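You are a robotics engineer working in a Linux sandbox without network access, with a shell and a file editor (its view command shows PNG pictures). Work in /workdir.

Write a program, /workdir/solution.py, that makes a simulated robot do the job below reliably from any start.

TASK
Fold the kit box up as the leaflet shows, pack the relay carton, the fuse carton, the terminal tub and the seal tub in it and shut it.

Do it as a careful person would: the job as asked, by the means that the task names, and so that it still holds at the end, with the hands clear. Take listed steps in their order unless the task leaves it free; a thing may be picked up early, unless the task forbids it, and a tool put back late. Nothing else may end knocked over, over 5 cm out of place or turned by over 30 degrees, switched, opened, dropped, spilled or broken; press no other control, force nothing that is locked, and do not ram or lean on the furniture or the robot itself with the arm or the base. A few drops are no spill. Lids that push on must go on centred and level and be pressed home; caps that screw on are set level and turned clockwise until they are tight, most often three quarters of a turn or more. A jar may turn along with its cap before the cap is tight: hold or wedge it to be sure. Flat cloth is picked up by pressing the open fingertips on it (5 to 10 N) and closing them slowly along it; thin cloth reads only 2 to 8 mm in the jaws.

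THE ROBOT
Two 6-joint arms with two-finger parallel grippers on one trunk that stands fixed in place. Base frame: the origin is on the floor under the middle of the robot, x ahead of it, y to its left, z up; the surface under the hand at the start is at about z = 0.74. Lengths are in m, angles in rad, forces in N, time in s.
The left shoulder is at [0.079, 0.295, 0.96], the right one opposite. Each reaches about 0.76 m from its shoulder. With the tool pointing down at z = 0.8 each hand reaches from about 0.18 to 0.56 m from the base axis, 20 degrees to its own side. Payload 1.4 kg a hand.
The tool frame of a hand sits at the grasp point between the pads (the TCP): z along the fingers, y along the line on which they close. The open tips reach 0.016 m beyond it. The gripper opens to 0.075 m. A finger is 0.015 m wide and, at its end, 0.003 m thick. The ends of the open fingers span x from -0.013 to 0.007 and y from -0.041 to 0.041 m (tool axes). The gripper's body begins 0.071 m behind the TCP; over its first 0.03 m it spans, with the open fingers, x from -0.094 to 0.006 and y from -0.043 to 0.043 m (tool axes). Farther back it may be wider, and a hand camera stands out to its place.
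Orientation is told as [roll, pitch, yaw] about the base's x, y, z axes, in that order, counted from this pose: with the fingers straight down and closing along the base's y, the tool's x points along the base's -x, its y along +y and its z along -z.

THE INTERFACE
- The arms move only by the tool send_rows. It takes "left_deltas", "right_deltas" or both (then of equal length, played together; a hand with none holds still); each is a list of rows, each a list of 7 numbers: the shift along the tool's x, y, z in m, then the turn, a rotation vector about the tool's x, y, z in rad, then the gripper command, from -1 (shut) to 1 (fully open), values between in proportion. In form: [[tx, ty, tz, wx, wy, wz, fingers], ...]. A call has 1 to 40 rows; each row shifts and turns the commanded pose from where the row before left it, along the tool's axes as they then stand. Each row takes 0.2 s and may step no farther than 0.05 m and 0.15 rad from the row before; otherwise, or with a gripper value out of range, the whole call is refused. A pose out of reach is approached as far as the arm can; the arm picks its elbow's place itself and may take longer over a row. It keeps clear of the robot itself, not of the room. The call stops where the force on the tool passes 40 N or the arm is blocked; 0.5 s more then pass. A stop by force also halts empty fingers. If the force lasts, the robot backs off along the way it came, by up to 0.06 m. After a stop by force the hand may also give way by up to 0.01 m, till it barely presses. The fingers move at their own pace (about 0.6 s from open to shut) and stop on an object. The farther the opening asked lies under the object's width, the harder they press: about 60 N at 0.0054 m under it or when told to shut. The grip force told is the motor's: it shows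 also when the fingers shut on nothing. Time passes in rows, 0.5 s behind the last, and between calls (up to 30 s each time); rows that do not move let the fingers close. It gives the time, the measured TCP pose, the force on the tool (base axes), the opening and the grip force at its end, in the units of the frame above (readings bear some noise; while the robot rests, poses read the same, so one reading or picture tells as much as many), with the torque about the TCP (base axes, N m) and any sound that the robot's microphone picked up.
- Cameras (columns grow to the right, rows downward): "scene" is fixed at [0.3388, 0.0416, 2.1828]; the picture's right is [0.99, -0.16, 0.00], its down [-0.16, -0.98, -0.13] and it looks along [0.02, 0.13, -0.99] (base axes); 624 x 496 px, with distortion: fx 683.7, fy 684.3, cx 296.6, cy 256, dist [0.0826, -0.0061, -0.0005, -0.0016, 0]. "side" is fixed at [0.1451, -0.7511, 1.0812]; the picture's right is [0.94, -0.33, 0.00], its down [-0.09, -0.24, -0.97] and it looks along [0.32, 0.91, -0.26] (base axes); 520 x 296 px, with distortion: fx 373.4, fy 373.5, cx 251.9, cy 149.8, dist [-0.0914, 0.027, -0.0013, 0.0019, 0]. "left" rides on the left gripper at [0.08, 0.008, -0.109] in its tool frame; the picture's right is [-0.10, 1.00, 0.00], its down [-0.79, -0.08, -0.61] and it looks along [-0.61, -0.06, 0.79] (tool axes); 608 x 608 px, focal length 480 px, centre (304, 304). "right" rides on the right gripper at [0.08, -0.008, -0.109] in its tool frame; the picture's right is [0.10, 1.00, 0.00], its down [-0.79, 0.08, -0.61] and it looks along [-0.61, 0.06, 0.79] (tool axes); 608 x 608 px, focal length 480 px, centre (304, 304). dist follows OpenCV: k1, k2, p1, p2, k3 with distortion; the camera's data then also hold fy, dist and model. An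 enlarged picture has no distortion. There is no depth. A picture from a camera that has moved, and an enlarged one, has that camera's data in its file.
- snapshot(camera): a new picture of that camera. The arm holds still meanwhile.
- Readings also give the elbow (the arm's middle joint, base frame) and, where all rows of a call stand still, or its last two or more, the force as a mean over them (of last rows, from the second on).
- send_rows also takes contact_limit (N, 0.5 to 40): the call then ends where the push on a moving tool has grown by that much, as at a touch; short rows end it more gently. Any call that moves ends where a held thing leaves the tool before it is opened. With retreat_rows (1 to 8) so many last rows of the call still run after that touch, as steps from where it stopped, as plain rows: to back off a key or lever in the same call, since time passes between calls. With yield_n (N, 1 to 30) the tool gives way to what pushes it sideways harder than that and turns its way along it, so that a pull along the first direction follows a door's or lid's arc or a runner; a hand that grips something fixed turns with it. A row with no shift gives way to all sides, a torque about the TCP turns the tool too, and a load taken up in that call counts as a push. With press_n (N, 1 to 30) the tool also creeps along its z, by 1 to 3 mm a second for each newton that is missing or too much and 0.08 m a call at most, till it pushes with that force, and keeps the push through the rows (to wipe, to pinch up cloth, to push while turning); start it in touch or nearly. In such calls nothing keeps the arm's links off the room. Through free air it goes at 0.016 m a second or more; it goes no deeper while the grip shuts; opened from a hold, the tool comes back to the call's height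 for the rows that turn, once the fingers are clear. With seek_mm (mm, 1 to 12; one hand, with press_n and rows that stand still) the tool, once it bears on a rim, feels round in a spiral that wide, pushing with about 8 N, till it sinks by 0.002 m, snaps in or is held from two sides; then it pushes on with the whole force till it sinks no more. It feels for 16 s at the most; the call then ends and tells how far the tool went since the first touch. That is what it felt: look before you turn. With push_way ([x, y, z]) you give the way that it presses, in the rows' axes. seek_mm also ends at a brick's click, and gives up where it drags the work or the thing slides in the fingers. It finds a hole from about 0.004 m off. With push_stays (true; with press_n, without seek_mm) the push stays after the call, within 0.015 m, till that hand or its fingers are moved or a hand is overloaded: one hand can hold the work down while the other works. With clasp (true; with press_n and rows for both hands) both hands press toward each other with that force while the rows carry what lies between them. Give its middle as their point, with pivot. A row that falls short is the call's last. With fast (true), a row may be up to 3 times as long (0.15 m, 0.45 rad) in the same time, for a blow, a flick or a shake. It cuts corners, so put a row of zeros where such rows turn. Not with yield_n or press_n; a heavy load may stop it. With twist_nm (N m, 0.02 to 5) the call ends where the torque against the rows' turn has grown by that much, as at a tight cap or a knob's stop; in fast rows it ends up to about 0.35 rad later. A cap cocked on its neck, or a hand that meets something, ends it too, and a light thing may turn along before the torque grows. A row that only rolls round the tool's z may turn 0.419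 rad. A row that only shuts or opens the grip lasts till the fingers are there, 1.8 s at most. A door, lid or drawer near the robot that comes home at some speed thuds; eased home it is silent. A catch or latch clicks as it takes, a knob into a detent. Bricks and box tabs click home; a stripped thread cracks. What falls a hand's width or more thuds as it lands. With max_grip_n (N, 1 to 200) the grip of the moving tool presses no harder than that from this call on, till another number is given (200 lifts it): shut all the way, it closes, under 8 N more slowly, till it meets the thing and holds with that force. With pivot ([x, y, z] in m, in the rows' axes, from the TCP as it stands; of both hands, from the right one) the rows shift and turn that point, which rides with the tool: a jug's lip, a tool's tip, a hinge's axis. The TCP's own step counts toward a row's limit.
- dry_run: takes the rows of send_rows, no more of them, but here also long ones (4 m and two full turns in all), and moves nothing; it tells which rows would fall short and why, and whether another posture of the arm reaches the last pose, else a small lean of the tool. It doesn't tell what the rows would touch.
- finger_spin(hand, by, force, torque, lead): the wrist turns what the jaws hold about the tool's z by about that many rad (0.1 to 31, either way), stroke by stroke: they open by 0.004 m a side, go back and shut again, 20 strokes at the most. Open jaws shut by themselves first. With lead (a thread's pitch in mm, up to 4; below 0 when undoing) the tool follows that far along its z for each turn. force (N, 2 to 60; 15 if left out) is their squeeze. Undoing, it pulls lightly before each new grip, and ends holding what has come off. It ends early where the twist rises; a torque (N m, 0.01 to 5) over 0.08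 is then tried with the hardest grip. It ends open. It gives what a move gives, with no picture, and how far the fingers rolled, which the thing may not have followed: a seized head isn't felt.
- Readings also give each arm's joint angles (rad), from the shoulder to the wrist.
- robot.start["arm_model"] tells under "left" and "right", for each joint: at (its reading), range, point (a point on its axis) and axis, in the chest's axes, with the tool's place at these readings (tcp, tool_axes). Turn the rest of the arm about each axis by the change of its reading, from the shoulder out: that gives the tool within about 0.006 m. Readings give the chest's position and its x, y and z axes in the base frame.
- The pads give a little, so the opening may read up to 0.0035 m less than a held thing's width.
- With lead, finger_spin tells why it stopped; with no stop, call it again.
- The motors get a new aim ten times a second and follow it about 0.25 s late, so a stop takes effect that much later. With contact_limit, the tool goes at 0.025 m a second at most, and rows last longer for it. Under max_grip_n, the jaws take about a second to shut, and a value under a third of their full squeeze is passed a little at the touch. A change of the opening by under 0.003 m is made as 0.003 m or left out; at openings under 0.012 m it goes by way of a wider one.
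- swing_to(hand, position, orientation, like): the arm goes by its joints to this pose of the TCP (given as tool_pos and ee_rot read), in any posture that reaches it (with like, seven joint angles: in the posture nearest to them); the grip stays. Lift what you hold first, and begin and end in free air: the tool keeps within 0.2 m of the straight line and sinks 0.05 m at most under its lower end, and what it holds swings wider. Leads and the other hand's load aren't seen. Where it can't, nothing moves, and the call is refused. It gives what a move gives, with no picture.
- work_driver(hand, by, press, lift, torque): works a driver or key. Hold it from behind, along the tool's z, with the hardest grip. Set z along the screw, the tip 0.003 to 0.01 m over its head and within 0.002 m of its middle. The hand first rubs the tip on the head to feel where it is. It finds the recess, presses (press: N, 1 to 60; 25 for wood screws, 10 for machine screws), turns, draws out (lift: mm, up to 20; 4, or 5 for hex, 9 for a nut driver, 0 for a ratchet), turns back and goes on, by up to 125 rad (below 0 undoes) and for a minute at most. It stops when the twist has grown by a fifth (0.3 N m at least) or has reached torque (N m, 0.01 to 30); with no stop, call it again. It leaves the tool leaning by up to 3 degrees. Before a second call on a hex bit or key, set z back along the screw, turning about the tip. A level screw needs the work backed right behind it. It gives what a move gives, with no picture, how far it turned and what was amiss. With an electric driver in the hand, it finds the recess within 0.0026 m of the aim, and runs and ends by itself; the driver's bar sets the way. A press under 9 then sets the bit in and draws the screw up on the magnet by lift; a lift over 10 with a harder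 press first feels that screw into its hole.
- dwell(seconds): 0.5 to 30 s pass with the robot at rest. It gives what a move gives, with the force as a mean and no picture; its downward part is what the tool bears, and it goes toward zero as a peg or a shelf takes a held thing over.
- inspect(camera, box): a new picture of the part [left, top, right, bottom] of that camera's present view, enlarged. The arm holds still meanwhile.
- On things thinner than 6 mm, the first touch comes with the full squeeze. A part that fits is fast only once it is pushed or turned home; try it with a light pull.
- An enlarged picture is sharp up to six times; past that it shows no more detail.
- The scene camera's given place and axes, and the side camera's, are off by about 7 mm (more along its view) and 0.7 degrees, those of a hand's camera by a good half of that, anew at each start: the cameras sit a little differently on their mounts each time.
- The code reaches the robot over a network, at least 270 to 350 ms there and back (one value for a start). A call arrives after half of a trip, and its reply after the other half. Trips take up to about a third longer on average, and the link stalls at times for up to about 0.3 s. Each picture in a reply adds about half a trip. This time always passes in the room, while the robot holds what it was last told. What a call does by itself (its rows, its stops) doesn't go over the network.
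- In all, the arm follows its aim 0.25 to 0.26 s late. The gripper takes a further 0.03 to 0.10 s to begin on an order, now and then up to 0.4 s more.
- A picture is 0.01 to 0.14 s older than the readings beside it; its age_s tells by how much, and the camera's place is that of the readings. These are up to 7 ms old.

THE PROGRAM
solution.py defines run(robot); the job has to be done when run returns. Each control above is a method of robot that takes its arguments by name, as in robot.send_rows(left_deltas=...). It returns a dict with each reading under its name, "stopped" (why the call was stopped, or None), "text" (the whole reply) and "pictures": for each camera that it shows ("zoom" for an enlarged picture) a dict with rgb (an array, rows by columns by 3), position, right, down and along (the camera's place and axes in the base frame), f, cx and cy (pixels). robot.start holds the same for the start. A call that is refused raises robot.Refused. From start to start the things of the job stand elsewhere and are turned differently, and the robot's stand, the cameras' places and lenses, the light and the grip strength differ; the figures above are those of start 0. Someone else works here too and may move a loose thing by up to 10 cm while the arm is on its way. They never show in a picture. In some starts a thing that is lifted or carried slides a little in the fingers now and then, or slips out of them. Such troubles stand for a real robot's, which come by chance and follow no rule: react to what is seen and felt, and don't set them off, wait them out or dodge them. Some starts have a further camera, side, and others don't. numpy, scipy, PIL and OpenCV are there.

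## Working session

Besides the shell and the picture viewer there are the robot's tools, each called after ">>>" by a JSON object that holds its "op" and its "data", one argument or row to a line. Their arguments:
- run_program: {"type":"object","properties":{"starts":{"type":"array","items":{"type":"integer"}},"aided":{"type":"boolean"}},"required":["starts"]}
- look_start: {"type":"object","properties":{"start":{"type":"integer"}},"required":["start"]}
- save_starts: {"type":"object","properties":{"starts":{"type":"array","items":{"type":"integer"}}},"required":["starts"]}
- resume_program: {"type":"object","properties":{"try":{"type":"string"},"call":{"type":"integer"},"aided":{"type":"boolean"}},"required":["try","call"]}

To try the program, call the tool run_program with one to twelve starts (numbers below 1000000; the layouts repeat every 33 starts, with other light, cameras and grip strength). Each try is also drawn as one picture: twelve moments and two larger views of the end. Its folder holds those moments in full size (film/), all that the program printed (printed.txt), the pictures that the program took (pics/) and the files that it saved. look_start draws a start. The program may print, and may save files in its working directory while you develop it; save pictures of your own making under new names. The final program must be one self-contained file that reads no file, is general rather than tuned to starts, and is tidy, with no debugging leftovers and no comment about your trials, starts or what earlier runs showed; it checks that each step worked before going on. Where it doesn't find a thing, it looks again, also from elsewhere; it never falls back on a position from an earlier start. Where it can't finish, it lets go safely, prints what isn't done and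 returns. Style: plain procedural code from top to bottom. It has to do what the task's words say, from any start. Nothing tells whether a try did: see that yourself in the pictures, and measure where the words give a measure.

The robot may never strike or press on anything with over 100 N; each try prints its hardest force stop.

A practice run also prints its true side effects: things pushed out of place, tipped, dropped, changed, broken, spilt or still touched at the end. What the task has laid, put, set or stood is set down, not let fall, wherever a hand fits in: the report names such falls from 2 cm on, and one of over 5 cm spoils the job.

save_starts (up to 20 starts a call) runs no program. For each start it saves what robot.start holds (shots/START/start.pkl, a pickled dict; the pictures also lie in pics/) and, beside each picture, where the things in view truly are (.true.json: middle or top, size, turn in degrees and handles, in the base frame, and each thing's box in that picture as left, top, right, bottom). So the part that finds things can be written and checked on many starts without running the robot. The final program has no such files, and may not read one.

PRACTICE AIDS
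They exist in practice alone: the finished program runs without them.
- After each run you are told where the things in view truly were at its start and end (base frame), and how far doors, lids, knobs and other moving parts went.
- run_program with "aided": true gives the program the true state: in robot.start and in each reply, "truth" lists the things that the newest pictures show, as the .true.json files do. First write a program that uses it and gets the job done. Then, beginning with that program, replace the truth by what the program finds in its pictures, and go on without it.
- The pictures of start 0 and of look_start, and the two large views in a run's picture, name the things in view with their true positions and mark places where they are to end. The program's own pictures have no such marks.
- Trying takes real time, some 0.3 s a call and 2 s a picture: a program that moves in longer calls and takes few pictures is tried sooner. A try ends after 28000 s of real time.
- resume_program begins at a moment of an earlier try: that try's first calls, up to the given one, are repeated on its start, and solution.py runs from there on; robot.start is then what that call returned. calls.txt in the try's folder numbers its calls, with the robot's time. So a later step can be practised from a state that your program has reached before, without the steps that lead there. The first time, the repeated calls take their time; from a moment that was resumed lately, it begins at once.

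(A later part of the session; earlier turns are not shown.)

```bash
cd /workdir; cat dev/steps.py
```

```text
import core
from core import *


def step(hand, place, stance, width=0, pad=None, force=(0, 0, 0)):
    """A step in the box's axes (mm, degrees, N) as told for the right hand; the left hand's is its mirror image.

    With pad (a bearing), the place is not the middle between the tips but the tip of the finger on that side.
    """
    R = attitude(*stance)
    aside = 0 if pad is None else np.sign(R[:, 1] @ [cos(pad), sin(pad), 0]) * width / 2
    place = np.array(place) - aside * R[:, 1]
    mirror = np.diag([SIGN[hand], 1, 1])
    return Step(at(*mirror @ place, mirror @ R @ np.diag([1, SIGN[hand], 1])), width, rz(S.x[5]) @ mirror @ force)


def wait(seconds):
    note(S.robot.dwell(seconds=seconds))
    core.trace('wait')


def hold_floor(hand, x, y, press=16, stance=(-90, 0, 28), check=True):
    high = max(18, (present(hand).pose[2, 3] - TABLE) / MM)
    follow({hand: [step(hand, (x, y, z), stance) for z in (high, 18)]})
    if check:
        look_before(hand)
    follow({hand: [step(hand, (x, y, 3), stance, force=(0, 0, -f)) for f in (0, press)]}, 0.04)


def lift_hand(hand, z=85):
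    M, width, _ = present(hand)
    follow({hand: [Step(M, width), Step(shifted(M, UP * max(TABLE + z * MM - M[2, 3], 0)), width)]})


def stand_by(hand):
    lift_hand(hand)
    follow({hand: [step(hand, (170, 0, 85), (-90, 0, 15))]})


def edge_point(radius, angle, bite, lean):
    """Distance out and height of a fingertip whose pad bears on the edge of a flap (mm)."""
    slope = min(lean, 90 - angle)
    return (radius * cos(angle) + 1.5 * sin(angle) - bite * sin(slope),
            1.5 + radius * sin(angle) - 1.5 * cos(angle) - bite * cos(slope))


def reached(hand):
    """Where the fingertips are, in the terms of step()."""
    return (inv(box_place()) @ core.tip(hand))[:3, 3] / MM * [SIGN[hand], 1, 1]


def prise_side(hand, grip=13):
    def P(x, z, force=(0, 0, 0)):
        return step(hand, (x, 0, z), (-90, 0, 6), 36, 0, force)
    follow({hand: [P(140, 70), P(137, 9)]})
    look_before(hand)
    follow({hand: [P(135, 0, (0, 0, -4)), P(129, 0, (-grip, 0, -4))]}, 0.03, rest=2)
    for z in range(15, 40, 3):
        follow({hand: [P(129, z, (-grip, 0, 0))]}, 0.02, rest=0)
        if reached(hand)[2] > 22:
            break
    x, _, z = reached(hand) + [18, 0, 0]
    follow({hand: [P(x, z), P(x, 62), P(142, 62), P(142, 9)]}, 0.1)


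def push_side(hand):
    def P(angle, push):
        lean = np.interp(angle, (20, 90, 150), (25, 15, 5))
        out, z = edge_point(43, angle, np.interp(angle, (5, 60, 110), (3, 7, 10)), lean)
        rise = min(lean, 90 - angle)
        return step(hand, (86.5 + out, 0, max(z, 0)), (-90, 0, lean), 36, 0, (-push * cos(rise), 0, push * sin(rise)))
    follow({hand: [step(hand, (x, 0, 0), (-90, 0, 25), 36, 0, (-f, 0, -3)) for x, f in ((139, 0), (129, 7))]}, 0.03, rest=2)
    follow({hand: [P(a, np.interp(a, (20, 45, 70, 120, 135, 150), (8, 4, 3, 3, 5, 9))) for a in range(10, 151, 10)]}, 0.035)
    wait(25)
    back = [P(a, 0) for a in range(135, 65, -15)]
    follow({hand: back + [step(hand, (108, 0, 70), (-90, 0, 15), 36, 0)]}, 0.05)
    expect(hand[0] + 'side', 85, 6)
    expect(hand[0] + 'fe', -6, 8)
    expect(hand[0] + 'be', -6, 8)


def turn_ear(hand, end, last=132):
    """Swing the front (end -1) or back (end 1) ear inward."""
    def P(angle, z=22, push=0):
        c, s = cos(angle), sin(angle)
        stance = (min(90 - angle, 45), 10, 18) if end < 0 else (-90, -40, 20)
        return step(hand, (90 - 36 * s + 6 * c, end * (63.2 + 36 * c + 6 * s), z), stance, force=(-push * c, -push * end * s, 0))
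    follow({hand: [P(-25, 80), P(-25)]})
    look_before(hand)
    follow({hand: [P(angle, push=1) for angle in np.linspace(0, last, 10)]}, 0.04)
    wait(10)
    follow({hand: [P(last - 30), P(last - 60), P(last - 65, 80)]}, 0.06)
    expect(hand[0] + ('fe' if end < 0 else 'be'), 82, 8)


def raise_side(hand):
    hold_floor(OTHER[hand], 34, 0, 20)
    if fold(hand[0] + 'side') < 10:
        prise_side(hand)
    push_side(hand)


def turn_ears(hand):
    """Swing both ears of one side inward, and look at them with the other hand's camera."""
    ears = {1: hand[0] + 'be', -1: hand[0] + 'fe'}
    hold_floor(OTHER[hand], 34, 0)
    for end, name in ears.items():
        if fold(name) < 72:
            turn_ear(hand, end)
    stand_by(hand)
    lift_hand(OTHER[hand])
    follow({OTHER[hand]: [step(OTHER[hand], (70, 0, 100), (-10, -60, 15), 75)]})
    look(OTHER[hand], *ears.values())


def stance2(camera, sideways, back):
    """A stance from a lean to the hand's own side and a lean toward the front of the box."""
    return camera, np.arctan2(-back, sideways) / DEG, np.hypot(sideways, back)


def prise_front(hand, grip=9):
    def P(y, z, force=(0, 0, 0), lean=25, x=12):
        return step(hand, (x, y, z + 1.5), stance2(0, 15, lean), 24, -90, force)
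    follow({hand: [P(-165, 60, lean=10, x=130), P(-168, 30, lean=10), P(-164, 8, lean=10)]})
    look_before(hand)
    follow({hand: [P(-162, 0, (0, 0, -4), 10), P(-156, 0, (0, grip, -4), 10)]}, 0.03, rest=2)
    follow({hand: [P(-156, 0, (0, grip, 0), 10), P(-154, 18, (0, grip, 1), 10)]}, 0.03, rest=10)
    follow({hand: [P(-155, 10, (0, 4, 0), 10), P(-156, 5, (0, 1, 0), 10), P(-159, 4, lean=10), P(-168, 5, lean=10)]}, 0.02)
    follow({hand: [P(-164, 0, (0, 0, -3)), P(-156, 0, (0, 6, -3))]}, 0.03, rest=2)
    follow({hand: [P(y, z, (0, f, 2.5)) for y, z, f in ((-153, 18, 6), (-146, 32, 5), (-134, 46, 4), (-118, 60, 3))]}, 0.03, rest=5)
    follow({hand: [P(-134, 46), P(-152, 30), P(-170, 20)]}, 0.03)
    expect('front', 18, 6)


def roll_point(front, top, inner, bite, lean):
    """Where a fingertip bears on the outside of the inner wall near its edge, and the slope of that contact."""
    angles = np.cumsum([front, top, inner])
    slope = min(lean, 90 - angles[2])
    y = -66.5 - cos(angles) @ [43, 6.9, 39.8] - 1.5 * sin(angles[2]) + bite * sin(slope)
    z = 1.5 + sin(angles) @ [43, 6.9, 39.8] - 1.5 * cos(angles[2]) - bite * cos(slope)
    return y, z, slope


ROLL = [  # front, top, inner, lean, opening, push
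    (8, 0, 0, 25, 0, 0), (16, 4, 3, 25, 0, 5), (28, 7, 6, 25, 0, 4), (42, 7, 6, 25, 0, 3), (58, 6, 5, 22, 0, 2.5),
    (75, 6, 5, 18, 14, 2.5), (90, 8, 7, 12, 24, 3), (92, 18, 14, 8, 32, 7), (92, 42, 10, 4, 36, 5), (92, 66, 9, 0, 38, 5),
    (91, 85, 12, 0, 38, 8), (91, 92, 25, 0, 35, 11), (90, 92, 45, 0, 30, 7), (90, 92, 62, 0, 24, 3), (90, 90, 75, 0, 18, 1)]


def roll_front(hand, first=0, last=99):
    path = []
    for front, top, inner, lean, width, push in ROLL[first:last]:
        y, z, slope = roll_point(front, top, inner, 13, lean - 10)
        path.append(step(hand, (26, y - 3 * max(cos(slope), 0), max(z, 3)), stance2(0, 30 - 0.5 * lean, lean), width, 90,
                         (0, push * cos(slope), push * sin(slope))))
    follow({hand: path}, 0.04)


def lock_front(hand):
    """Squeeze the inner wall down against the front wall and press the top until the tabs click."""
    def about(z, back, width=0):
        return step(hand, (27, -60 - (z > 20) * 3, z), stance2(0, 30, back), width)

    def on_top(z, push=0):
        return step(hand, (20, -61, z), stance2(-80, 12, 5), force=(0, 0, -push))
    set_grip(hand, 0)
    for back in (3, 6, 9, 12):
        follow({hand: [about(17, back)]}, 0.03, 0.2, rest=2)
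        if S.now[hand + '_gripper_width'] < 0.013:
            break
    follow({hand: [about(17, 0)]}, 0.03, 0.2)
    set_grip(hand, 30)
    follow({hand: [about(70, 0, 30), on_top(70), on_top(58)]})
    expect('front', 90, 1)
    expect('top', 76, 5)
    expect('inner', 103, 5)
    look_before(hand)
    follow({hand: [on_top(46), on_top(46, 12)]}, 0.03, rest=2)
    follow({hand: [on_top(47), on_top(70)]})
    expect('top', 84, 4)
    expect('inner', 95, 4)


def fold_front():
    hold_floor('right', 33, 14, 18, stance2(-45, 33, -6))
    prise_front('left')
    roll_front('left')
    S.heard = ''
    lock_front('left')
    for name in ('rside', 'lside', 'rfe', 'lfe'):
        expect(name, 90, 1.5)


def on_blank(name, place, **folds):
    """A point of a panel (mm, as told on the flat blank) and the panel's axes, in the box's axes, at these folds."""
    angles = S.x[FOLDS].copy()
    for key, degrees in folds.items():
        angles[NAMES.index(key) - 1] = degrees * DEG
    F = panel_frames(frame(p=(0, 0, CARD / 2)), angles)[NAMES.index(name)]
    return apply(F, np.array(place) * MM) / MM, F[:3, :3]


def posed(hand, place, R, width, force=(0, 0, 0)):
    mirror = np.diag([SIGN[hand], 1, 1])
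    return Step(at(*mirror @ place, mirror @ R @ np.diag([1, SIGN[hand], 1])), width, rz(S.x[5]) @ mirror @ force)


def pinch(hand, name, place, bearing, camera, width, back_off=0, force=(0, 0, 0), **folds):
    """A step with the jaws about a panel's faces, the fingers pointing along a bearing of the flat blank."""
    point, axes = on_blank(name, (*place, 0), **folds)
    z = np.array([cos(bearing), sin(bearing), 0])
    x = camera * np.cross(UP, z)
    R = axes @ np.stack([x, np.cross(z, x), z], 1)
    return posed(hand, point - back_off * R[:, 2], R, width, force)


def put_estimate(place):
    S.x[:2], S.x[5] = place[:2, 3], np.arctan2(place[1, 0], place[0, 0])


def shift_box(hand, place):
    """Carry the pinched box to another place."""
    grip = inv(box_place()) @ present(hand).pose
    put_estimate(place)
    follow({hand: [Step(place @ grip, 0)]}, 0.05, 0.3)
    box_may_have_moved(0.003, 0.02)


def on_wall(hand, z, width):
    return step(hand, (87, 5, z), stance2(-90, 0, 8), width)


def raise_lid(place):
    def wall(z, width):
        return on_wall('left', z, width)

    def under(back, lid, out=0, push=0):
        angle = back + lid
        point, _ = on_blank('lid', (96 + out, np.interp(angle, (30, 90), (168, 196)), -1.5), back=back, lid=lid)
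        point += [0, 7 * sin(angle), -18 * max(cos(angle), 0)]
        point[2] = max(point[2], 2)
        return step('right', point, stance2(-90, 52, 12), 0, force=(0, -push * sin(angle), push * cos(angle)))
    follow({'left': [wall(85, 30), wall(55, 30)]})
    look_before('left')
    follow({'left': [wall(22, 30)]}, 0.08)
    set_grip('left', 0)
    follow({'left': [wall(57, 0)]}, 0.05)
    shift_box('left', place)
    beside = under(0, 0, 45)
    follow({'right': [beside._replace(pose=shifted(beside.pose, UP * 0.08)), beside, under(0, 0)]}, 0.1)
    follow({'left': [wall(26, 0)]}, 0.05)
    set_grip('left', 30)
    follow({'left': [wall(70, 30)]})
    hold_floor('left', 32, -12, 18, stance2(20, 26, 14), False)
    follow({'right': [under(b, 5, 0, f) for b, f in ((10, 3), (20, 3), (35, 2), (50, 1.5), (65, 1.5), (80, 1.5), (92, 2))]}, 0.05)
    follow({'right': [under(91, a, 0, f) for a, f in ((15, 4), (28, 4), (40, 3))]}, 0.05)
    wait(10)
    follow({'right': [under(b, a) for b, a in ((75, 30), (60, 24), (45, 15))] + [under(42, 12, 45)]}, 0.06)
    expect('back', 48, 6)
    expect('lid', 20, 6)


def sloped(slope):
    """The folds of back wall and lid when the lid is drawn from its rest to this slope."""
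    extra = slope - fold('back') - fold('lid')
    return {'back': fold('back') + 0.6 * extra, 'lid': fold('lid') + 0.4 * extra}


def take_lid(hand, name, place, bearing, upright=86):
    """Put the open jaws about a panel of the leaning lid, draw the lid upright with them and shut them."""
    def P(slope, width, back_off=0):
        there, held = (pinch(hand, name, place, bearing, 1, width, **sloped(s), **{name: 0}).pose for s in (slope, upright))
        R = rz(-SIGN[hand] * 0.45 * (upright - slope) * DEG) @ held[:3, :3]
        return Step(frame(R, there[:3, 3] - back_off * MM * R[:, 2]), width)
    leaning = fold('back') + fold('lid')
    follow({hand: [P(leaning - 2, 60, 55)]})
    look_before(hand)
    follow({hand: [P(leaning - 2, 60), P((leaning + upright) / 2, 44), P(upright, 16)]}, 0.07)
    set_grip(hand, 0)


def on_wing(hand, wing, width=0, back_off=0):
    return pinch(hand, 'rwing', (100, 176), 204, 1, width, back_off, **sloped(86), rwing=wing)


def on_flap(hand, width=0, back_off=0, flap=0, slope=86, place=(52, 220), bearing=215):
    return pinch(hand, 'flap', place, bearing, 1, width, back_off, **sloped(slope), flap=flap)


def astride(hand, x, front, width, push=0):
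    """The jaws astride the upright lid's side edge, the front pad this far before the lid."""
    middle, _ = on_blank('lid', (x, 164, front - width / 2), **sloped(86))
    there = posed(hand, middle, np.eye(3), width, (-push, 0, 0))
    return there._replace(pose=frame(on_wing(hand, 0).pose[:3, :3], there.pose[:3, 3]))


def fold_wing(hand, last=113):
    """Twist a wing inward, then slide the jaws over the lid's edge, so that they lay it over against the lid."""
    follow({hand: [on_wing(hand, 0, 40, 45), on_wing(hand, 0, 40), on_wing(hand, 0, 14)]}, 0.08)
    set_grip(hand, 0)
    follow({hand: [on_wing(hand, a) for a in np.linspace(0, last, 9)]}, 0.05, 0.4, rest=15)
    follow({hand: [on_wing(hand, a) for a in (96, 80, 64)]}, 0.05, 0.4)
    set_grip(hand, 24)
    follow({hand: [on_wing(hand, 64, 24, 36), on_wing(hand, 34, 30, 38), astride(hand, 130, 22, 38), astride(hand, 104, 22, 38)]}, 0.08)
    settle([hand], 0.0015, 3)
    follow({hand: [astride(hand, 92, 22, 38), astride(hand, 79, 22, 38, 1.5)]}, 0.03)
    follow({hand: [astride(hand, 70, 22, 30, 2), astride(hand, 52, 22, 26, 2), astride(hand, 52, 13.5, 15)]}, 0.03)
    wait(5)
    follow({hand: [astride(hand, 52, 38, 42), astride(hand, 100, 38, 56), astride(hand, 132, 38, 56)]}, 0.05)
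    expect(hand[0] + 'wing', 93, 6)


def hand_over_flap(hand, back_off, **grasp):
    follow({hand: [on_flap(hand, 30, back_off, **grasp), on_flap(hand, 30, 0, **grasp), on_flap(hand, 14, 0, **grasp)]}, 0.08)
    set_grip(hand, 0)
    set_grip(OTHER[hand], 30)
    follow({OTHER[hand]: [on_flap(OTHER[hand], 30, 70)]}, 0.08)


def fold_flap(hand, last=120):
    def P(flap, slope, width=0, back_off=0):
        return on_flap(hand, width, back_off, flap, slope, (50, 257), 229)
    follow({hand: [P(a, np.interp(a, (0, 20, 120), (86, 80, 41))) for a in np.linspace(0, last, 12)]}, 0.05, 0.4)
    wait(8)
    follow({hand: [P(last * 0.8, 54), P(last * 0.58, 64)]}, 0.05, 0.4)
    set_grip(hand, 18)
    follow({hand: [P(last * 0.58, 64, 18, 50)]}, 0.06)
    expect('flap', 0.58 * last, 8)
    expect('back', 41, 6)
    expect('lid', 20, 6)


def fold_wings_and_flap():
    take_lid('right', 'flap', (52, 220), 215)
    lift_hand('left')
    follow({'left': [step('left', (170, 0, 100), (-60, 0, 40))]})
    fold_wing('left')
    hand_over_flap('left', 62)
    fold_wing('right')
    hand_over_flap('right', 38, place=(50, 257), bearing=229)
    follow({'left': [step('left', (170, 0, 120), (-20, 0, 40))]})
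    hold_floor('left', 36, -12, 18, stance2(20, 27, 14), False)
    fold_flap('right')


def on_lid(hand, back, lid, push=0, x=60, along=75, clear=0):
    slope = back + lid
    point, axes = on_blank('lid', (x, 109.8 + along, -1.5 - clear - np.interp(slope, (100, 180), (7, 2))), back=back, lid=lid)
    return step(hand, point, stance2(-90, np.interp(slope, (100, 180), (52, 35)), 12), force=push * axes[:, 2])


def on_corner(hand, gape, flap, wider=0, above=0, push=0):
    """The open jaws astride the fold between lid and flap, one fingertip on each."""
    folds = {'back': 90, 'lid': 90 - gape, 'flap': flap}
    upper, _ = on_blank('lid', (35, 208, -1.5), **folds)
    lower, axes = on_blank('flap', (35, 253, -1.5), **folds)
    across = upper - lower
    return step(hand, (upper + lower) / 2 + UP * above, stance2(0, 12, np.arctan2(across[2], across[1]) / DEG),
                np.linalg.norm(across) + wider, force=push * axes[:, 2] - 2 * UP * (above == 0))


def shut_lid():
    def wall(z, width, y=-63, back=0):
        return step('left', (45, y, z), stance2(0, 12, back), width)

    def behind(y, z):
        return step('right', (50, y, z), stance2(-90, 35, 3), 0)

    def pressing(gape, width, lean, push=0):
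        point, _ = on_blank('lid', (35, 208, -1.5), back=90, lid=90 - gape)
        return step('left', point, stance2(0, 12, lean), width, 90, (0, 0, -push))
    back, lid = fold('back'), fold('lid')
    follow({'left': [wall(85, 34), wall(60, 34)],
            'right': [on_lid('right', back, lid, x=140, clear=15), on_lid('right', back, lid, clear=15)]}, 0.1)
    follow({'left': [wall(32, 34)]}, 0.06)
    set_grip('left', 0)
    follow({'right': [on_lid('right', b, a, f) for b, a, f in ((back, lid, 0), (60, 22, 0.5), (75, 25, 0.8), (86, 27, 1))]}, 0.05)
    set_grip('left', 30)
    follow({'left': [wall(56, 30, back=15), wall(60, 30, -115, 15)]}, 0.1)
    follow({'right': [on_lid('right', 90, a, 2.2) for a in (36, 47, 58)]}, 0.05)
    settle(['right'], 0.003, 3)
    follow({'left': [wall(125, 40, -115, 10), on_corner('left', 32, 70, 6, 25), on_corner('left', 32, 70, 6, 4)]}, 0.1)
    follow({'left': [on_corner('left', 24, 70, 4)]}, 0.04)
    follow({'right': [on_lid('right', 90, 58, clear=15), behind(95, 80), behind(90, 20)]}, 0.1)
    follow({'right': [behind(73, 20)]}, 0.03)
    follow({'left': [on_corner('left', 23, a, push=f) for a, f in ((80, 1), (90, 2), (100, 3), (110, 3.5))]}, 0.03)
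    settle(['left'], 0.003, 2)
    follow({'left': [on_corner('left', g, a, push=3.5) for g, a in ((17, 108), (11, 104))]}, 0.03)
    follow({'left': [pressing(10, 40, 20, 2), pressing(6, 52, 8, 3), pressing(0, 52, 0, 4)]}, 0.03)
    follow({'left': [pressing(-2, 52, 0, 5)]}, 0.03)
    wait(10)
    follow({'left': [pressing(0, 52, 0), pressing(25, 52, 0)]}, 0.03)
```

```bash
cd /workdir; cat dev/items.py dev/main.py dev/go.py
```

```text
import core
from core import *
from steps import *

# ---------------------------------------------------------------- the things to pack

Item = collections.namedtuple('Item', 'size round hue spot')
Sighting = collections.namedtuple('Sighting', 'centre yaw size misfit')
ITEMS = {  # size (mm); hue as a range of bearings and a least distance from the bench's; place in the box (mm)
    'relay carton': Item((46, 34, 30), False, (90, 140, 0.33), (-40, 24)),
    'fuse carton': Item((55, 32, 20), False, (-90, -53, 0.6), (-38, -21)),
    'terminal tub': Item((40, 40, 26), True, (-165, -120, 0.42), (46, 22)),
    'seal tub': Item((36, 36, 22), True, (-53, -12, 0.85), (20, -21)),
}
BEARINGS = np.stack([cos(np.arange(0, 360, 10)), sin(np.arange(0, 360, 10))], 1)


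def item_points(name, centre, yaw, size):
    """Points on the edges of a thing that lies with this length, width and height."""
    if ITEMS[name].round:
        points = np.array([(*b, z) for b in BEARINGS for z in (-1, 1)])
        points = points if size == ITEMS[name].size else points[:, [0, 2, 1]]
    else:
        points = np.array([(x, y, z) for x in (-1, -0.5, 0, 0.5, 1) for y in (-1, 0, 1) for z in (-1, 1)])
    return points * size * MM / 2 @ rz(yaw).T + centre


def fit_item(name, picture, C, pixels, floor):
    """Fit a thing's outline, upright or toppled, to the hull of these pixels."""
    seen = (pixels @ BEARINGS.T).max(0) + 0.5
    middle = (pixels.max(0) + pixels.min(0)) / 2
    ray = C[:3, :3] @ np.r_[(middle - [picture['cx'], picture['cy']]) / picture['f'], 1]
    length, width, height = ITEMS[name].size
    best = Sighting(None, 0, None, np.inf)
    for size in dict.fromkeys([(length, width, height), (length, height, width), (width, height, length)]):
        z = floor + size[2] * MM / 2
        start = C[:3, 3] + ray * (z - C[2, 3]) / ray[2]
        scale = (start - C[:3, 3]) @ C[:3, 2] / picture['f'] / MM

        def miss(v):
            outline = project(picture, C, item_points(name, [v[0], v[1], z], v[2], size))
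            return ((outline @ BEARINGS.T).max(0) - seen) * scale
        for yaw in np.arange(0, 180, 45) * DEG if size[0] != size[1] else [0]:
            v = np.r_[start[:2], yaw]
            for soft in (8, 4, 2, 1, 1, 1):
                r = miss(v)
                J = np.stack([(miss(v + d) - r) / d.sum() for d in np.diag([1e-4, 1e-4, 1e-2])], 1)
                weight = 1 / (1 + (np.maximum(r, 0) / max(soft, scale)) ** 2)
                v -= np.linalg.solve((J.T * weight) @ J + np.diag([1, 1, 50]), (J.T * weight) @ r)
            misfit = np.sqrt(np.mean(np.minimum(miss(v), 6) ** 2)) + (0 if size[2] == height else 0.5 + 0.5 * scale)
            if misfit < best.misfit:
                best = Sighting(np.r_[v[:2], z], v[2], size, misfit)
    return best


def sight_item(name, camera, picture, worst=3.0):
    """Where the picture shows a thing on the bench or in the box, or None."""
    _, red, blue, light = hues(camera, picture)
    C = camera_pose(camera, picture, S.x)
    low, high, least = ITEMS[name].hue
    bearing, strength = np.arctan2(blue + 0.18, red + 0.25) / DEG, np.hypot(blue + 0.18, red + 0.25)
    mask = ((bearing > low) & (bearing < high) & (strength > least) & (light > 0.08)).astype(np.uint8)
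    pixel = picture['f'] * MM / (C[2, 3] - TABLE)
    if pixel > 1:
        mask = cv2.morphologyEx(mask, cv2.MORPH_OPEN, np.ones((3, 3)))
    ground = (bench_mask(red, blue, light) | card_mask(red, blue, light))
    count, labels = cv2.connectedComponents(cv2.dilate(mask, np.ones((int(12 * pixel) | 1,) * 2)))
    areas = np.bincount(labels[mask > 0], minlength=count)
    best = None
    for k in np.argsort(-areas)[:5]:
        if areas[k] > 40 * pixel ** 2:
            pixels = cv2.convexHull(np.argwhere((labels == k) & (mask > 0))[:, ::-1].astype(np.int32))[:, 0]
            around = (pixels.max(0) + pixels.min(0)) / 2 + 0.9 * np.ptp(pixels, axis=0).max() * BEARINGS
            found = fit_item(name, picture, C, pixels.astype(float), TABLE + 0.001)
            if found.misfit < worst and sample(ground * 1.0, around).mean() > 0.3 and np.hypot(*found.centre[:2]) < 0.95:
                best, worst = found, found.misfit
    return best


def find_item(name):
    """Look for a thing from above: where it was last seen, then all over the bench."""
    places = [((0.43, y, TABLE), 0.3) for y in np.sign(ITEMS[name].spot[0]) * np.array([-0.3, 0, 0.3])]
    if name in S.items:
        places.insert(0, (S.items[name].centre, 0.15))
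    for centre, radius in places:
        found = sight_item(name, 'scene', take_close(centre, radius))
        if found:
            S.items[name] = found
            core.report(name, found)  #dev
            return found
    return None


def obstacles(but):
    """Points on the box and on the other things."""
    F = panel_frames(box_pose(), S.x[FOLDS])[RIM_PANEL]
    rim = np.einsum('nij,nj->ni', F[:, :3, :3], RIM_POINT) + F[:, :3, 3]
    things = [item_points(name, *seen[:3]) for name, seen in S.items.items() if name != but]
    return cKDTree(np.vstack([rim[rim[:, 2] > TABLE + 0.008], *things, [9, 0, 0]]))


Grasp = collections.namedtuple('Grasp', 'hand turn tilt roll')


def on_item(grasp, centre, yaw, width, height=0.0):
    """The jaws about a thing that lies here; the hand is turned from its length, then leant along and across the pads."""
    R = attitude(yaw / DEG + grasp.turn) @ ry(-grasp.tilt * DEG) @ rx(grasp.roll * DEG)
    tcp = np.r_[centre[:2], TABLE + 0.02 + height - 0.016 * (1 - cos(grasp.tilt))]
    return Step(frame(R, tcp + 0.016 * R[:, 2]), width)


def awkwardness(grasp, centre, yaw, width, near):
    """A cost for the arm's limits and for what the hand would come close to."""
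    low, high = (on_item(grasp, centre, yaw, width, h).pose for h in (0, 0.06))
    room = min(joint_room(grasp.hand, low), joint_room(grasp.hand, high))
    if room < 0.08:
        return np.inf
    points = hand_points(low, width)
    gap = min(near.query(points, distance_upper_bound=0.02)[0].min(), room_gap(points) - 0.015, 0.02)
    return 200 * max(0.35 - room, 0) + 0.2 * ((0.02 - gap) / MM) ** 2 if gap > -0.005 else np.inf


def choose_grasp(name, hands, most_tilt):
    centre, yaw, size, _ = S.items[name]
    near, best = obstacles(name), (np.inf, None)
    turns = range(0, 360, 30) if size[0] == size[1] else (0, 180)
    options = [(abs(tilt) + 3 * abs(roll) + 25 * hands.index(hand), Grasp(hand, turn, tilt, roll))
               for hand in hands for turn in turns for tilt in range(-40, 41, 8) for roll in (0, -8, 8, -16, 16)
               if -most_tilt / 2 <= tilt <= most_tilt]
    for cost, grasp in sorted(options):
        if cost < best[0]:
            best = min(best, (cost + awkwardness(grasp, centre, yaw, size[1] + 24, near), grasp), key=lambda b: b[0])
    return best[1]


def holding(hand, size):
    return abs(S.now[hand + '_gripper_width'] / MM - size[1]) < 6


def pick(name, grasp):
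    """Take a thing up gently. Gives whether the hand has it."""
    hand = grasp.hand
    centre, yaw, size, _ = S.items[name]
    travel(hand, on_item(grasp, centre, yaw, 75, 0.06))
    found = sight_item(name, hand, take(hand))
    core.report(name, found)  #dev
    if not found or np.linalg.norm(found.centre - centre) > 0.025 or found.size != size:
        return False
    centre, yaw = found.centre, yaw + wrap(2 * (found.yaw - yaw)) / 2 * (size[0] != size[1])
    S.items[name] = found._replace(yaw=yaw)
    if min(joint_room(hand, on_item(grasp, centre, yaw, 0, h).pose) for h in (0, 0.04)) < -0.1:
        return False
    follow({hand: [on_item(grasp, centre, yaw, size[1] + 24, h) for h in (0.04, 0)]}, 0.06)
    settle([hand], 0.002, 2)
    set_grip(hand, 0, max_grip_n=8)
    wait(0.5)
    follow({hand: [on_item(grasp, centre, yaw, 0, 0.02)]}, 0.06)
    return holding(hand, size)


def put(name, grasp, centre, yaw, floor):
    """Set the held thing down and draw the hand up from it."""
    hand, size = grasp.hand, S.items[name].size
    follow({hand: [on_item(grasp, centre, yaw, 0, floor + h) for h in (0.012, 0)]}, 0.04, rest=2)
    wide = S.now[hand + '_gripper_width'] / MM + 9
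    set_grip(hand, wide, max_grip_n=200)
    follow({hand: [on_item(grasp, centre, yaw, wide, 0.07)]}, 0.06)
    S.items[name] = Sighting(np.r_[centre[:2], TABLE + floor + size[2] * MM / 2], yaw, size, 0)


def own_hand(name):
    return 'left' if ITEMS[name].spot[0] < 0 else 'right'


def in_the_way(points, places):
    """Whether a thing at these points would meet the box or the hands that work on it at any of these places."""
    x, y = np.array([apply(inv(B), points)[..., :2].T / MM for B in places]).swapaxes(0, 1)
    return ((abs(x) < 225) & (y > -225) & (y < 335) | (abs(x - 200) < 100) & (abs(y - 200) < 95)).any(0)


def set_aside(name, places):
    """Set a thing on a free spot of the bench, within easy reach and clear of these places of the box."""
    grasp = choose_grasp(name, [own_hand(name), OTHER[own_hand(name)]], 40)
    if not grasp:
        raise Unfinished('the %s is out of reach' % name)
    hand, (centre, yaw, size, _), near = grasp.hand, S.items[name], obstacles(name)
    level = grasp._replace(roll=0)
    spots = S.spots[(S.spots[:, 0] > S.edge + 0.05) & (stand_gaps(S.spots) > 0.08)]
    spots = spots[~in_the_way(spots + [0, SIGN[hand] * 0.015, 0], places) & (near.query(spots)[0] > 0.07)]
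    spread = np.linalg.norm(spots - SHOULDER[hand] * [1, 1, 0] - TABLE * UP, axis=1)
    for spot in spots[np.argsort(abs(spread - 0.35) + 0.4 * np.linalg.norm(spots - centre, axis=1))][:60]:
        turned = np.arctan2(*(SHOULDER[hand] - spot)[1::-1]) - grasp.turn * DEG
        if awkwardness(level, spot, turned, size[1] + 9, near) < 30:
            break
    else:
        raise Unfinished('there is no room for the %s' % name)
    core.trace('aside %s %s to %s' % (name, grasp, spot))  #dev
    if pick(name, grasp):
        crowded = near.query(np.linspace(centre, spot, 30))[0].min() < 0.045
        height = 0.045 if crowded else 0.02
        travel(hand, on_item(grasp, *S.items[name][:2], 0, height), on_item(level, spot, turned, 0, height), speed=0.12)
        if holding(hand, size):
            put(name, level, spot, turned, 0)
    set_grip(hand, 60, max_grip_n=200) if S.width[hand] == 0 else None
    withdraw(hand)


def make_room(places):
    """Set aside the things that are in the way at these places of the box."""
    withdraw(*HANDS)
    for _ in range(12):
        blocking = [name for name in ITEMS if find_item(name) and in_the_way(S.items[name].centre, places)]
        if not blocking:
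            return
        survey(take('scene'))
        set_aside(min(blocking, key=lambda n: np.linalg.norm(S.items[n].centre - SHOULDER[own_hand(n)])), places)
    raise Unfinished('the bench could not be cleared')


def packed(name):
    x, y, _ = apply(inv(box_place()), S.items[name].centre) / MM
    return abs(x) < 70 and abs(y) < 48


def pack(name):
    hand = own_hand(name)
    grasp = choose_grasp(name, [hand], 16)
    core.trace(str(grasp))  #dev
    if not grasp:
        return set_aside(name, [box_place()])
    size = S.items[name].size
    if pick(name, grasp):
        level = grasp._replace(roll=0)
        yaw = S.x[5] + ((180 if hand == 'left' else 0) - grasp.turn) * DEG
        beside, spot = (at(*p, 0, np.eye(3))[:3, 3] for p in ((SIGN[hand] * 150, 0), ITEMS[name].spot))
        travel(hand, on_item(grasp, *S.items[name][:2], 0, 0.045), on_item(level, beside, yaw, 0, 0.045),
               on_item(level, beside, yaw, 0, 0.055), on_item(level, spot, yaw, 0, 0.055), speed=0.12)
        if holding(hand, size) and look(hand):
            put(name, level, at(*ITEMS[name].spot, 0, np.eye(3))[:3, 3], yaw, CARD)
        elif holding(hand, size):
            follow({hand: [on_item(level, beside, yaw, 0, 0.055)]})
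            put(name, level, beside, yaw, 0)
    set_grip(hand, 60, max_grip_n=200) if S.width[hand] == 0 else None
    withdraw(hand)
import core
from core import *
from steps import *
from items import *
from moves import *

# ---------------------------------------------------------------- the job


def attempt(what, action, done, *doubtful):
    """Do a step, and again if need be, until the box is seen to be as it should."""
    for _ in range(3):
        core.trace('BEGIN ' + what)  #dev
        try:
            action()
        except Lost:
            core.trace('LOST')  #dev
        for hand in HANDS:
            stand_by(hand)
        locate(*doubtful)
        if done():
            return
    raise Unfinished(what)


def bring_to(part):
    place = best_place(part)
    if not is_at(place, 0.018, 5):
        attempt('moving the box', lambda: move_by_wall(place), lambda: is_at(place, 0.018, 5))


def look_round():
    withdraw(*HANDS)
    survey(take('scene'))
    search_box(180)
    locate()
    for hand in HANDS:
        calibrate(hand, 4)
    locate()
    survey(take('scene'))


def make_ready():
    lay_out()
    for hand in HANDS:
        calibrate(hand, 3)
    for hand in HANDS:
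        travel(hand, step(hand, (170, 0, 85), (-90, 0, 15)))


def fold_sides():
    for hand in ('right', 'left'):
        side = hand[0] + 'side'
        attempt('raising the %s wall' % hand, lambda: raise_side(hand), lambda: fold(side) > 76, side)
    for hand in HANDS:
        attempt('turning the %s ears in' % hand, lambda: turn_ears(hand), lambda: min(fold(hand[0] + 'fe'), fold(hand[0] + 'be')) > 72)


def close_front():
    bring_to('front')
    attempt('rolling the front wall', fold_front, lambda: 'click' in S.heard and fold('front') > 80, 'front')


def stand_lid():
    attempt('raising the lid', lambda: raise_lid(best_place('lid')), lambda: fold('back') + fold('lid') > 55, 'back')
    bring_to('wings')


def fold_lid():
    attempt('folding the wings and the flap', fold_wings_and_flap, lambda: True, 'rwing', 'lwing', 'flap')


def pack_all():
    withdraw(*HANDS)
    for _ in range(14):
        locate()
        missing = [name for name in ITEMS if not (find_item(name) and packed(name))]
        if not missing:
            return
        pack(missing[0])
    raise Unfinished('packing the ' + ' and the '.join(missing))


def close_box():
    for hand in HANDS:
        travel(hand, step(hand, (170, 0, 85), (-90, 0, 15)))
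    shut_lid()
    withdraw(*HANDS)
    expect('back', 88, 3)
    expect('lid', 92, 4)
    expect('flap', 86, 5)
    locate()


STAGES = [look_round, make_ready, fold_sides, close_front, stand_lid, fold_lid, pack_all, close_box]
"""development driver: stages with checkpoints"""
from dbg import *
import dbg, main, traceback, glob
def go(robot,first=None,last=None,ck=None):
    names=[f.__name__ for f in main.STAGES]
    if ck: load(robot,glob.glob('/workdir/runs/'+ck)[0])
    else: begin(Wrap(robot))
    try:
        for f in main.STAGES[names.index(first) if first else 0:names.index(last)+1 if last else 99]:
            f(); log('STAGE',f.__name__,status([])); save(f.__name__)
        print('done',status([]))
    except Unfinished as e: log('UNFINISHED',e); print('UNFINISHED',e)
    except Exception: log('CRASH',traceback.format_exc()); print('CRASH',traceback.format_exc()[-300:])
```

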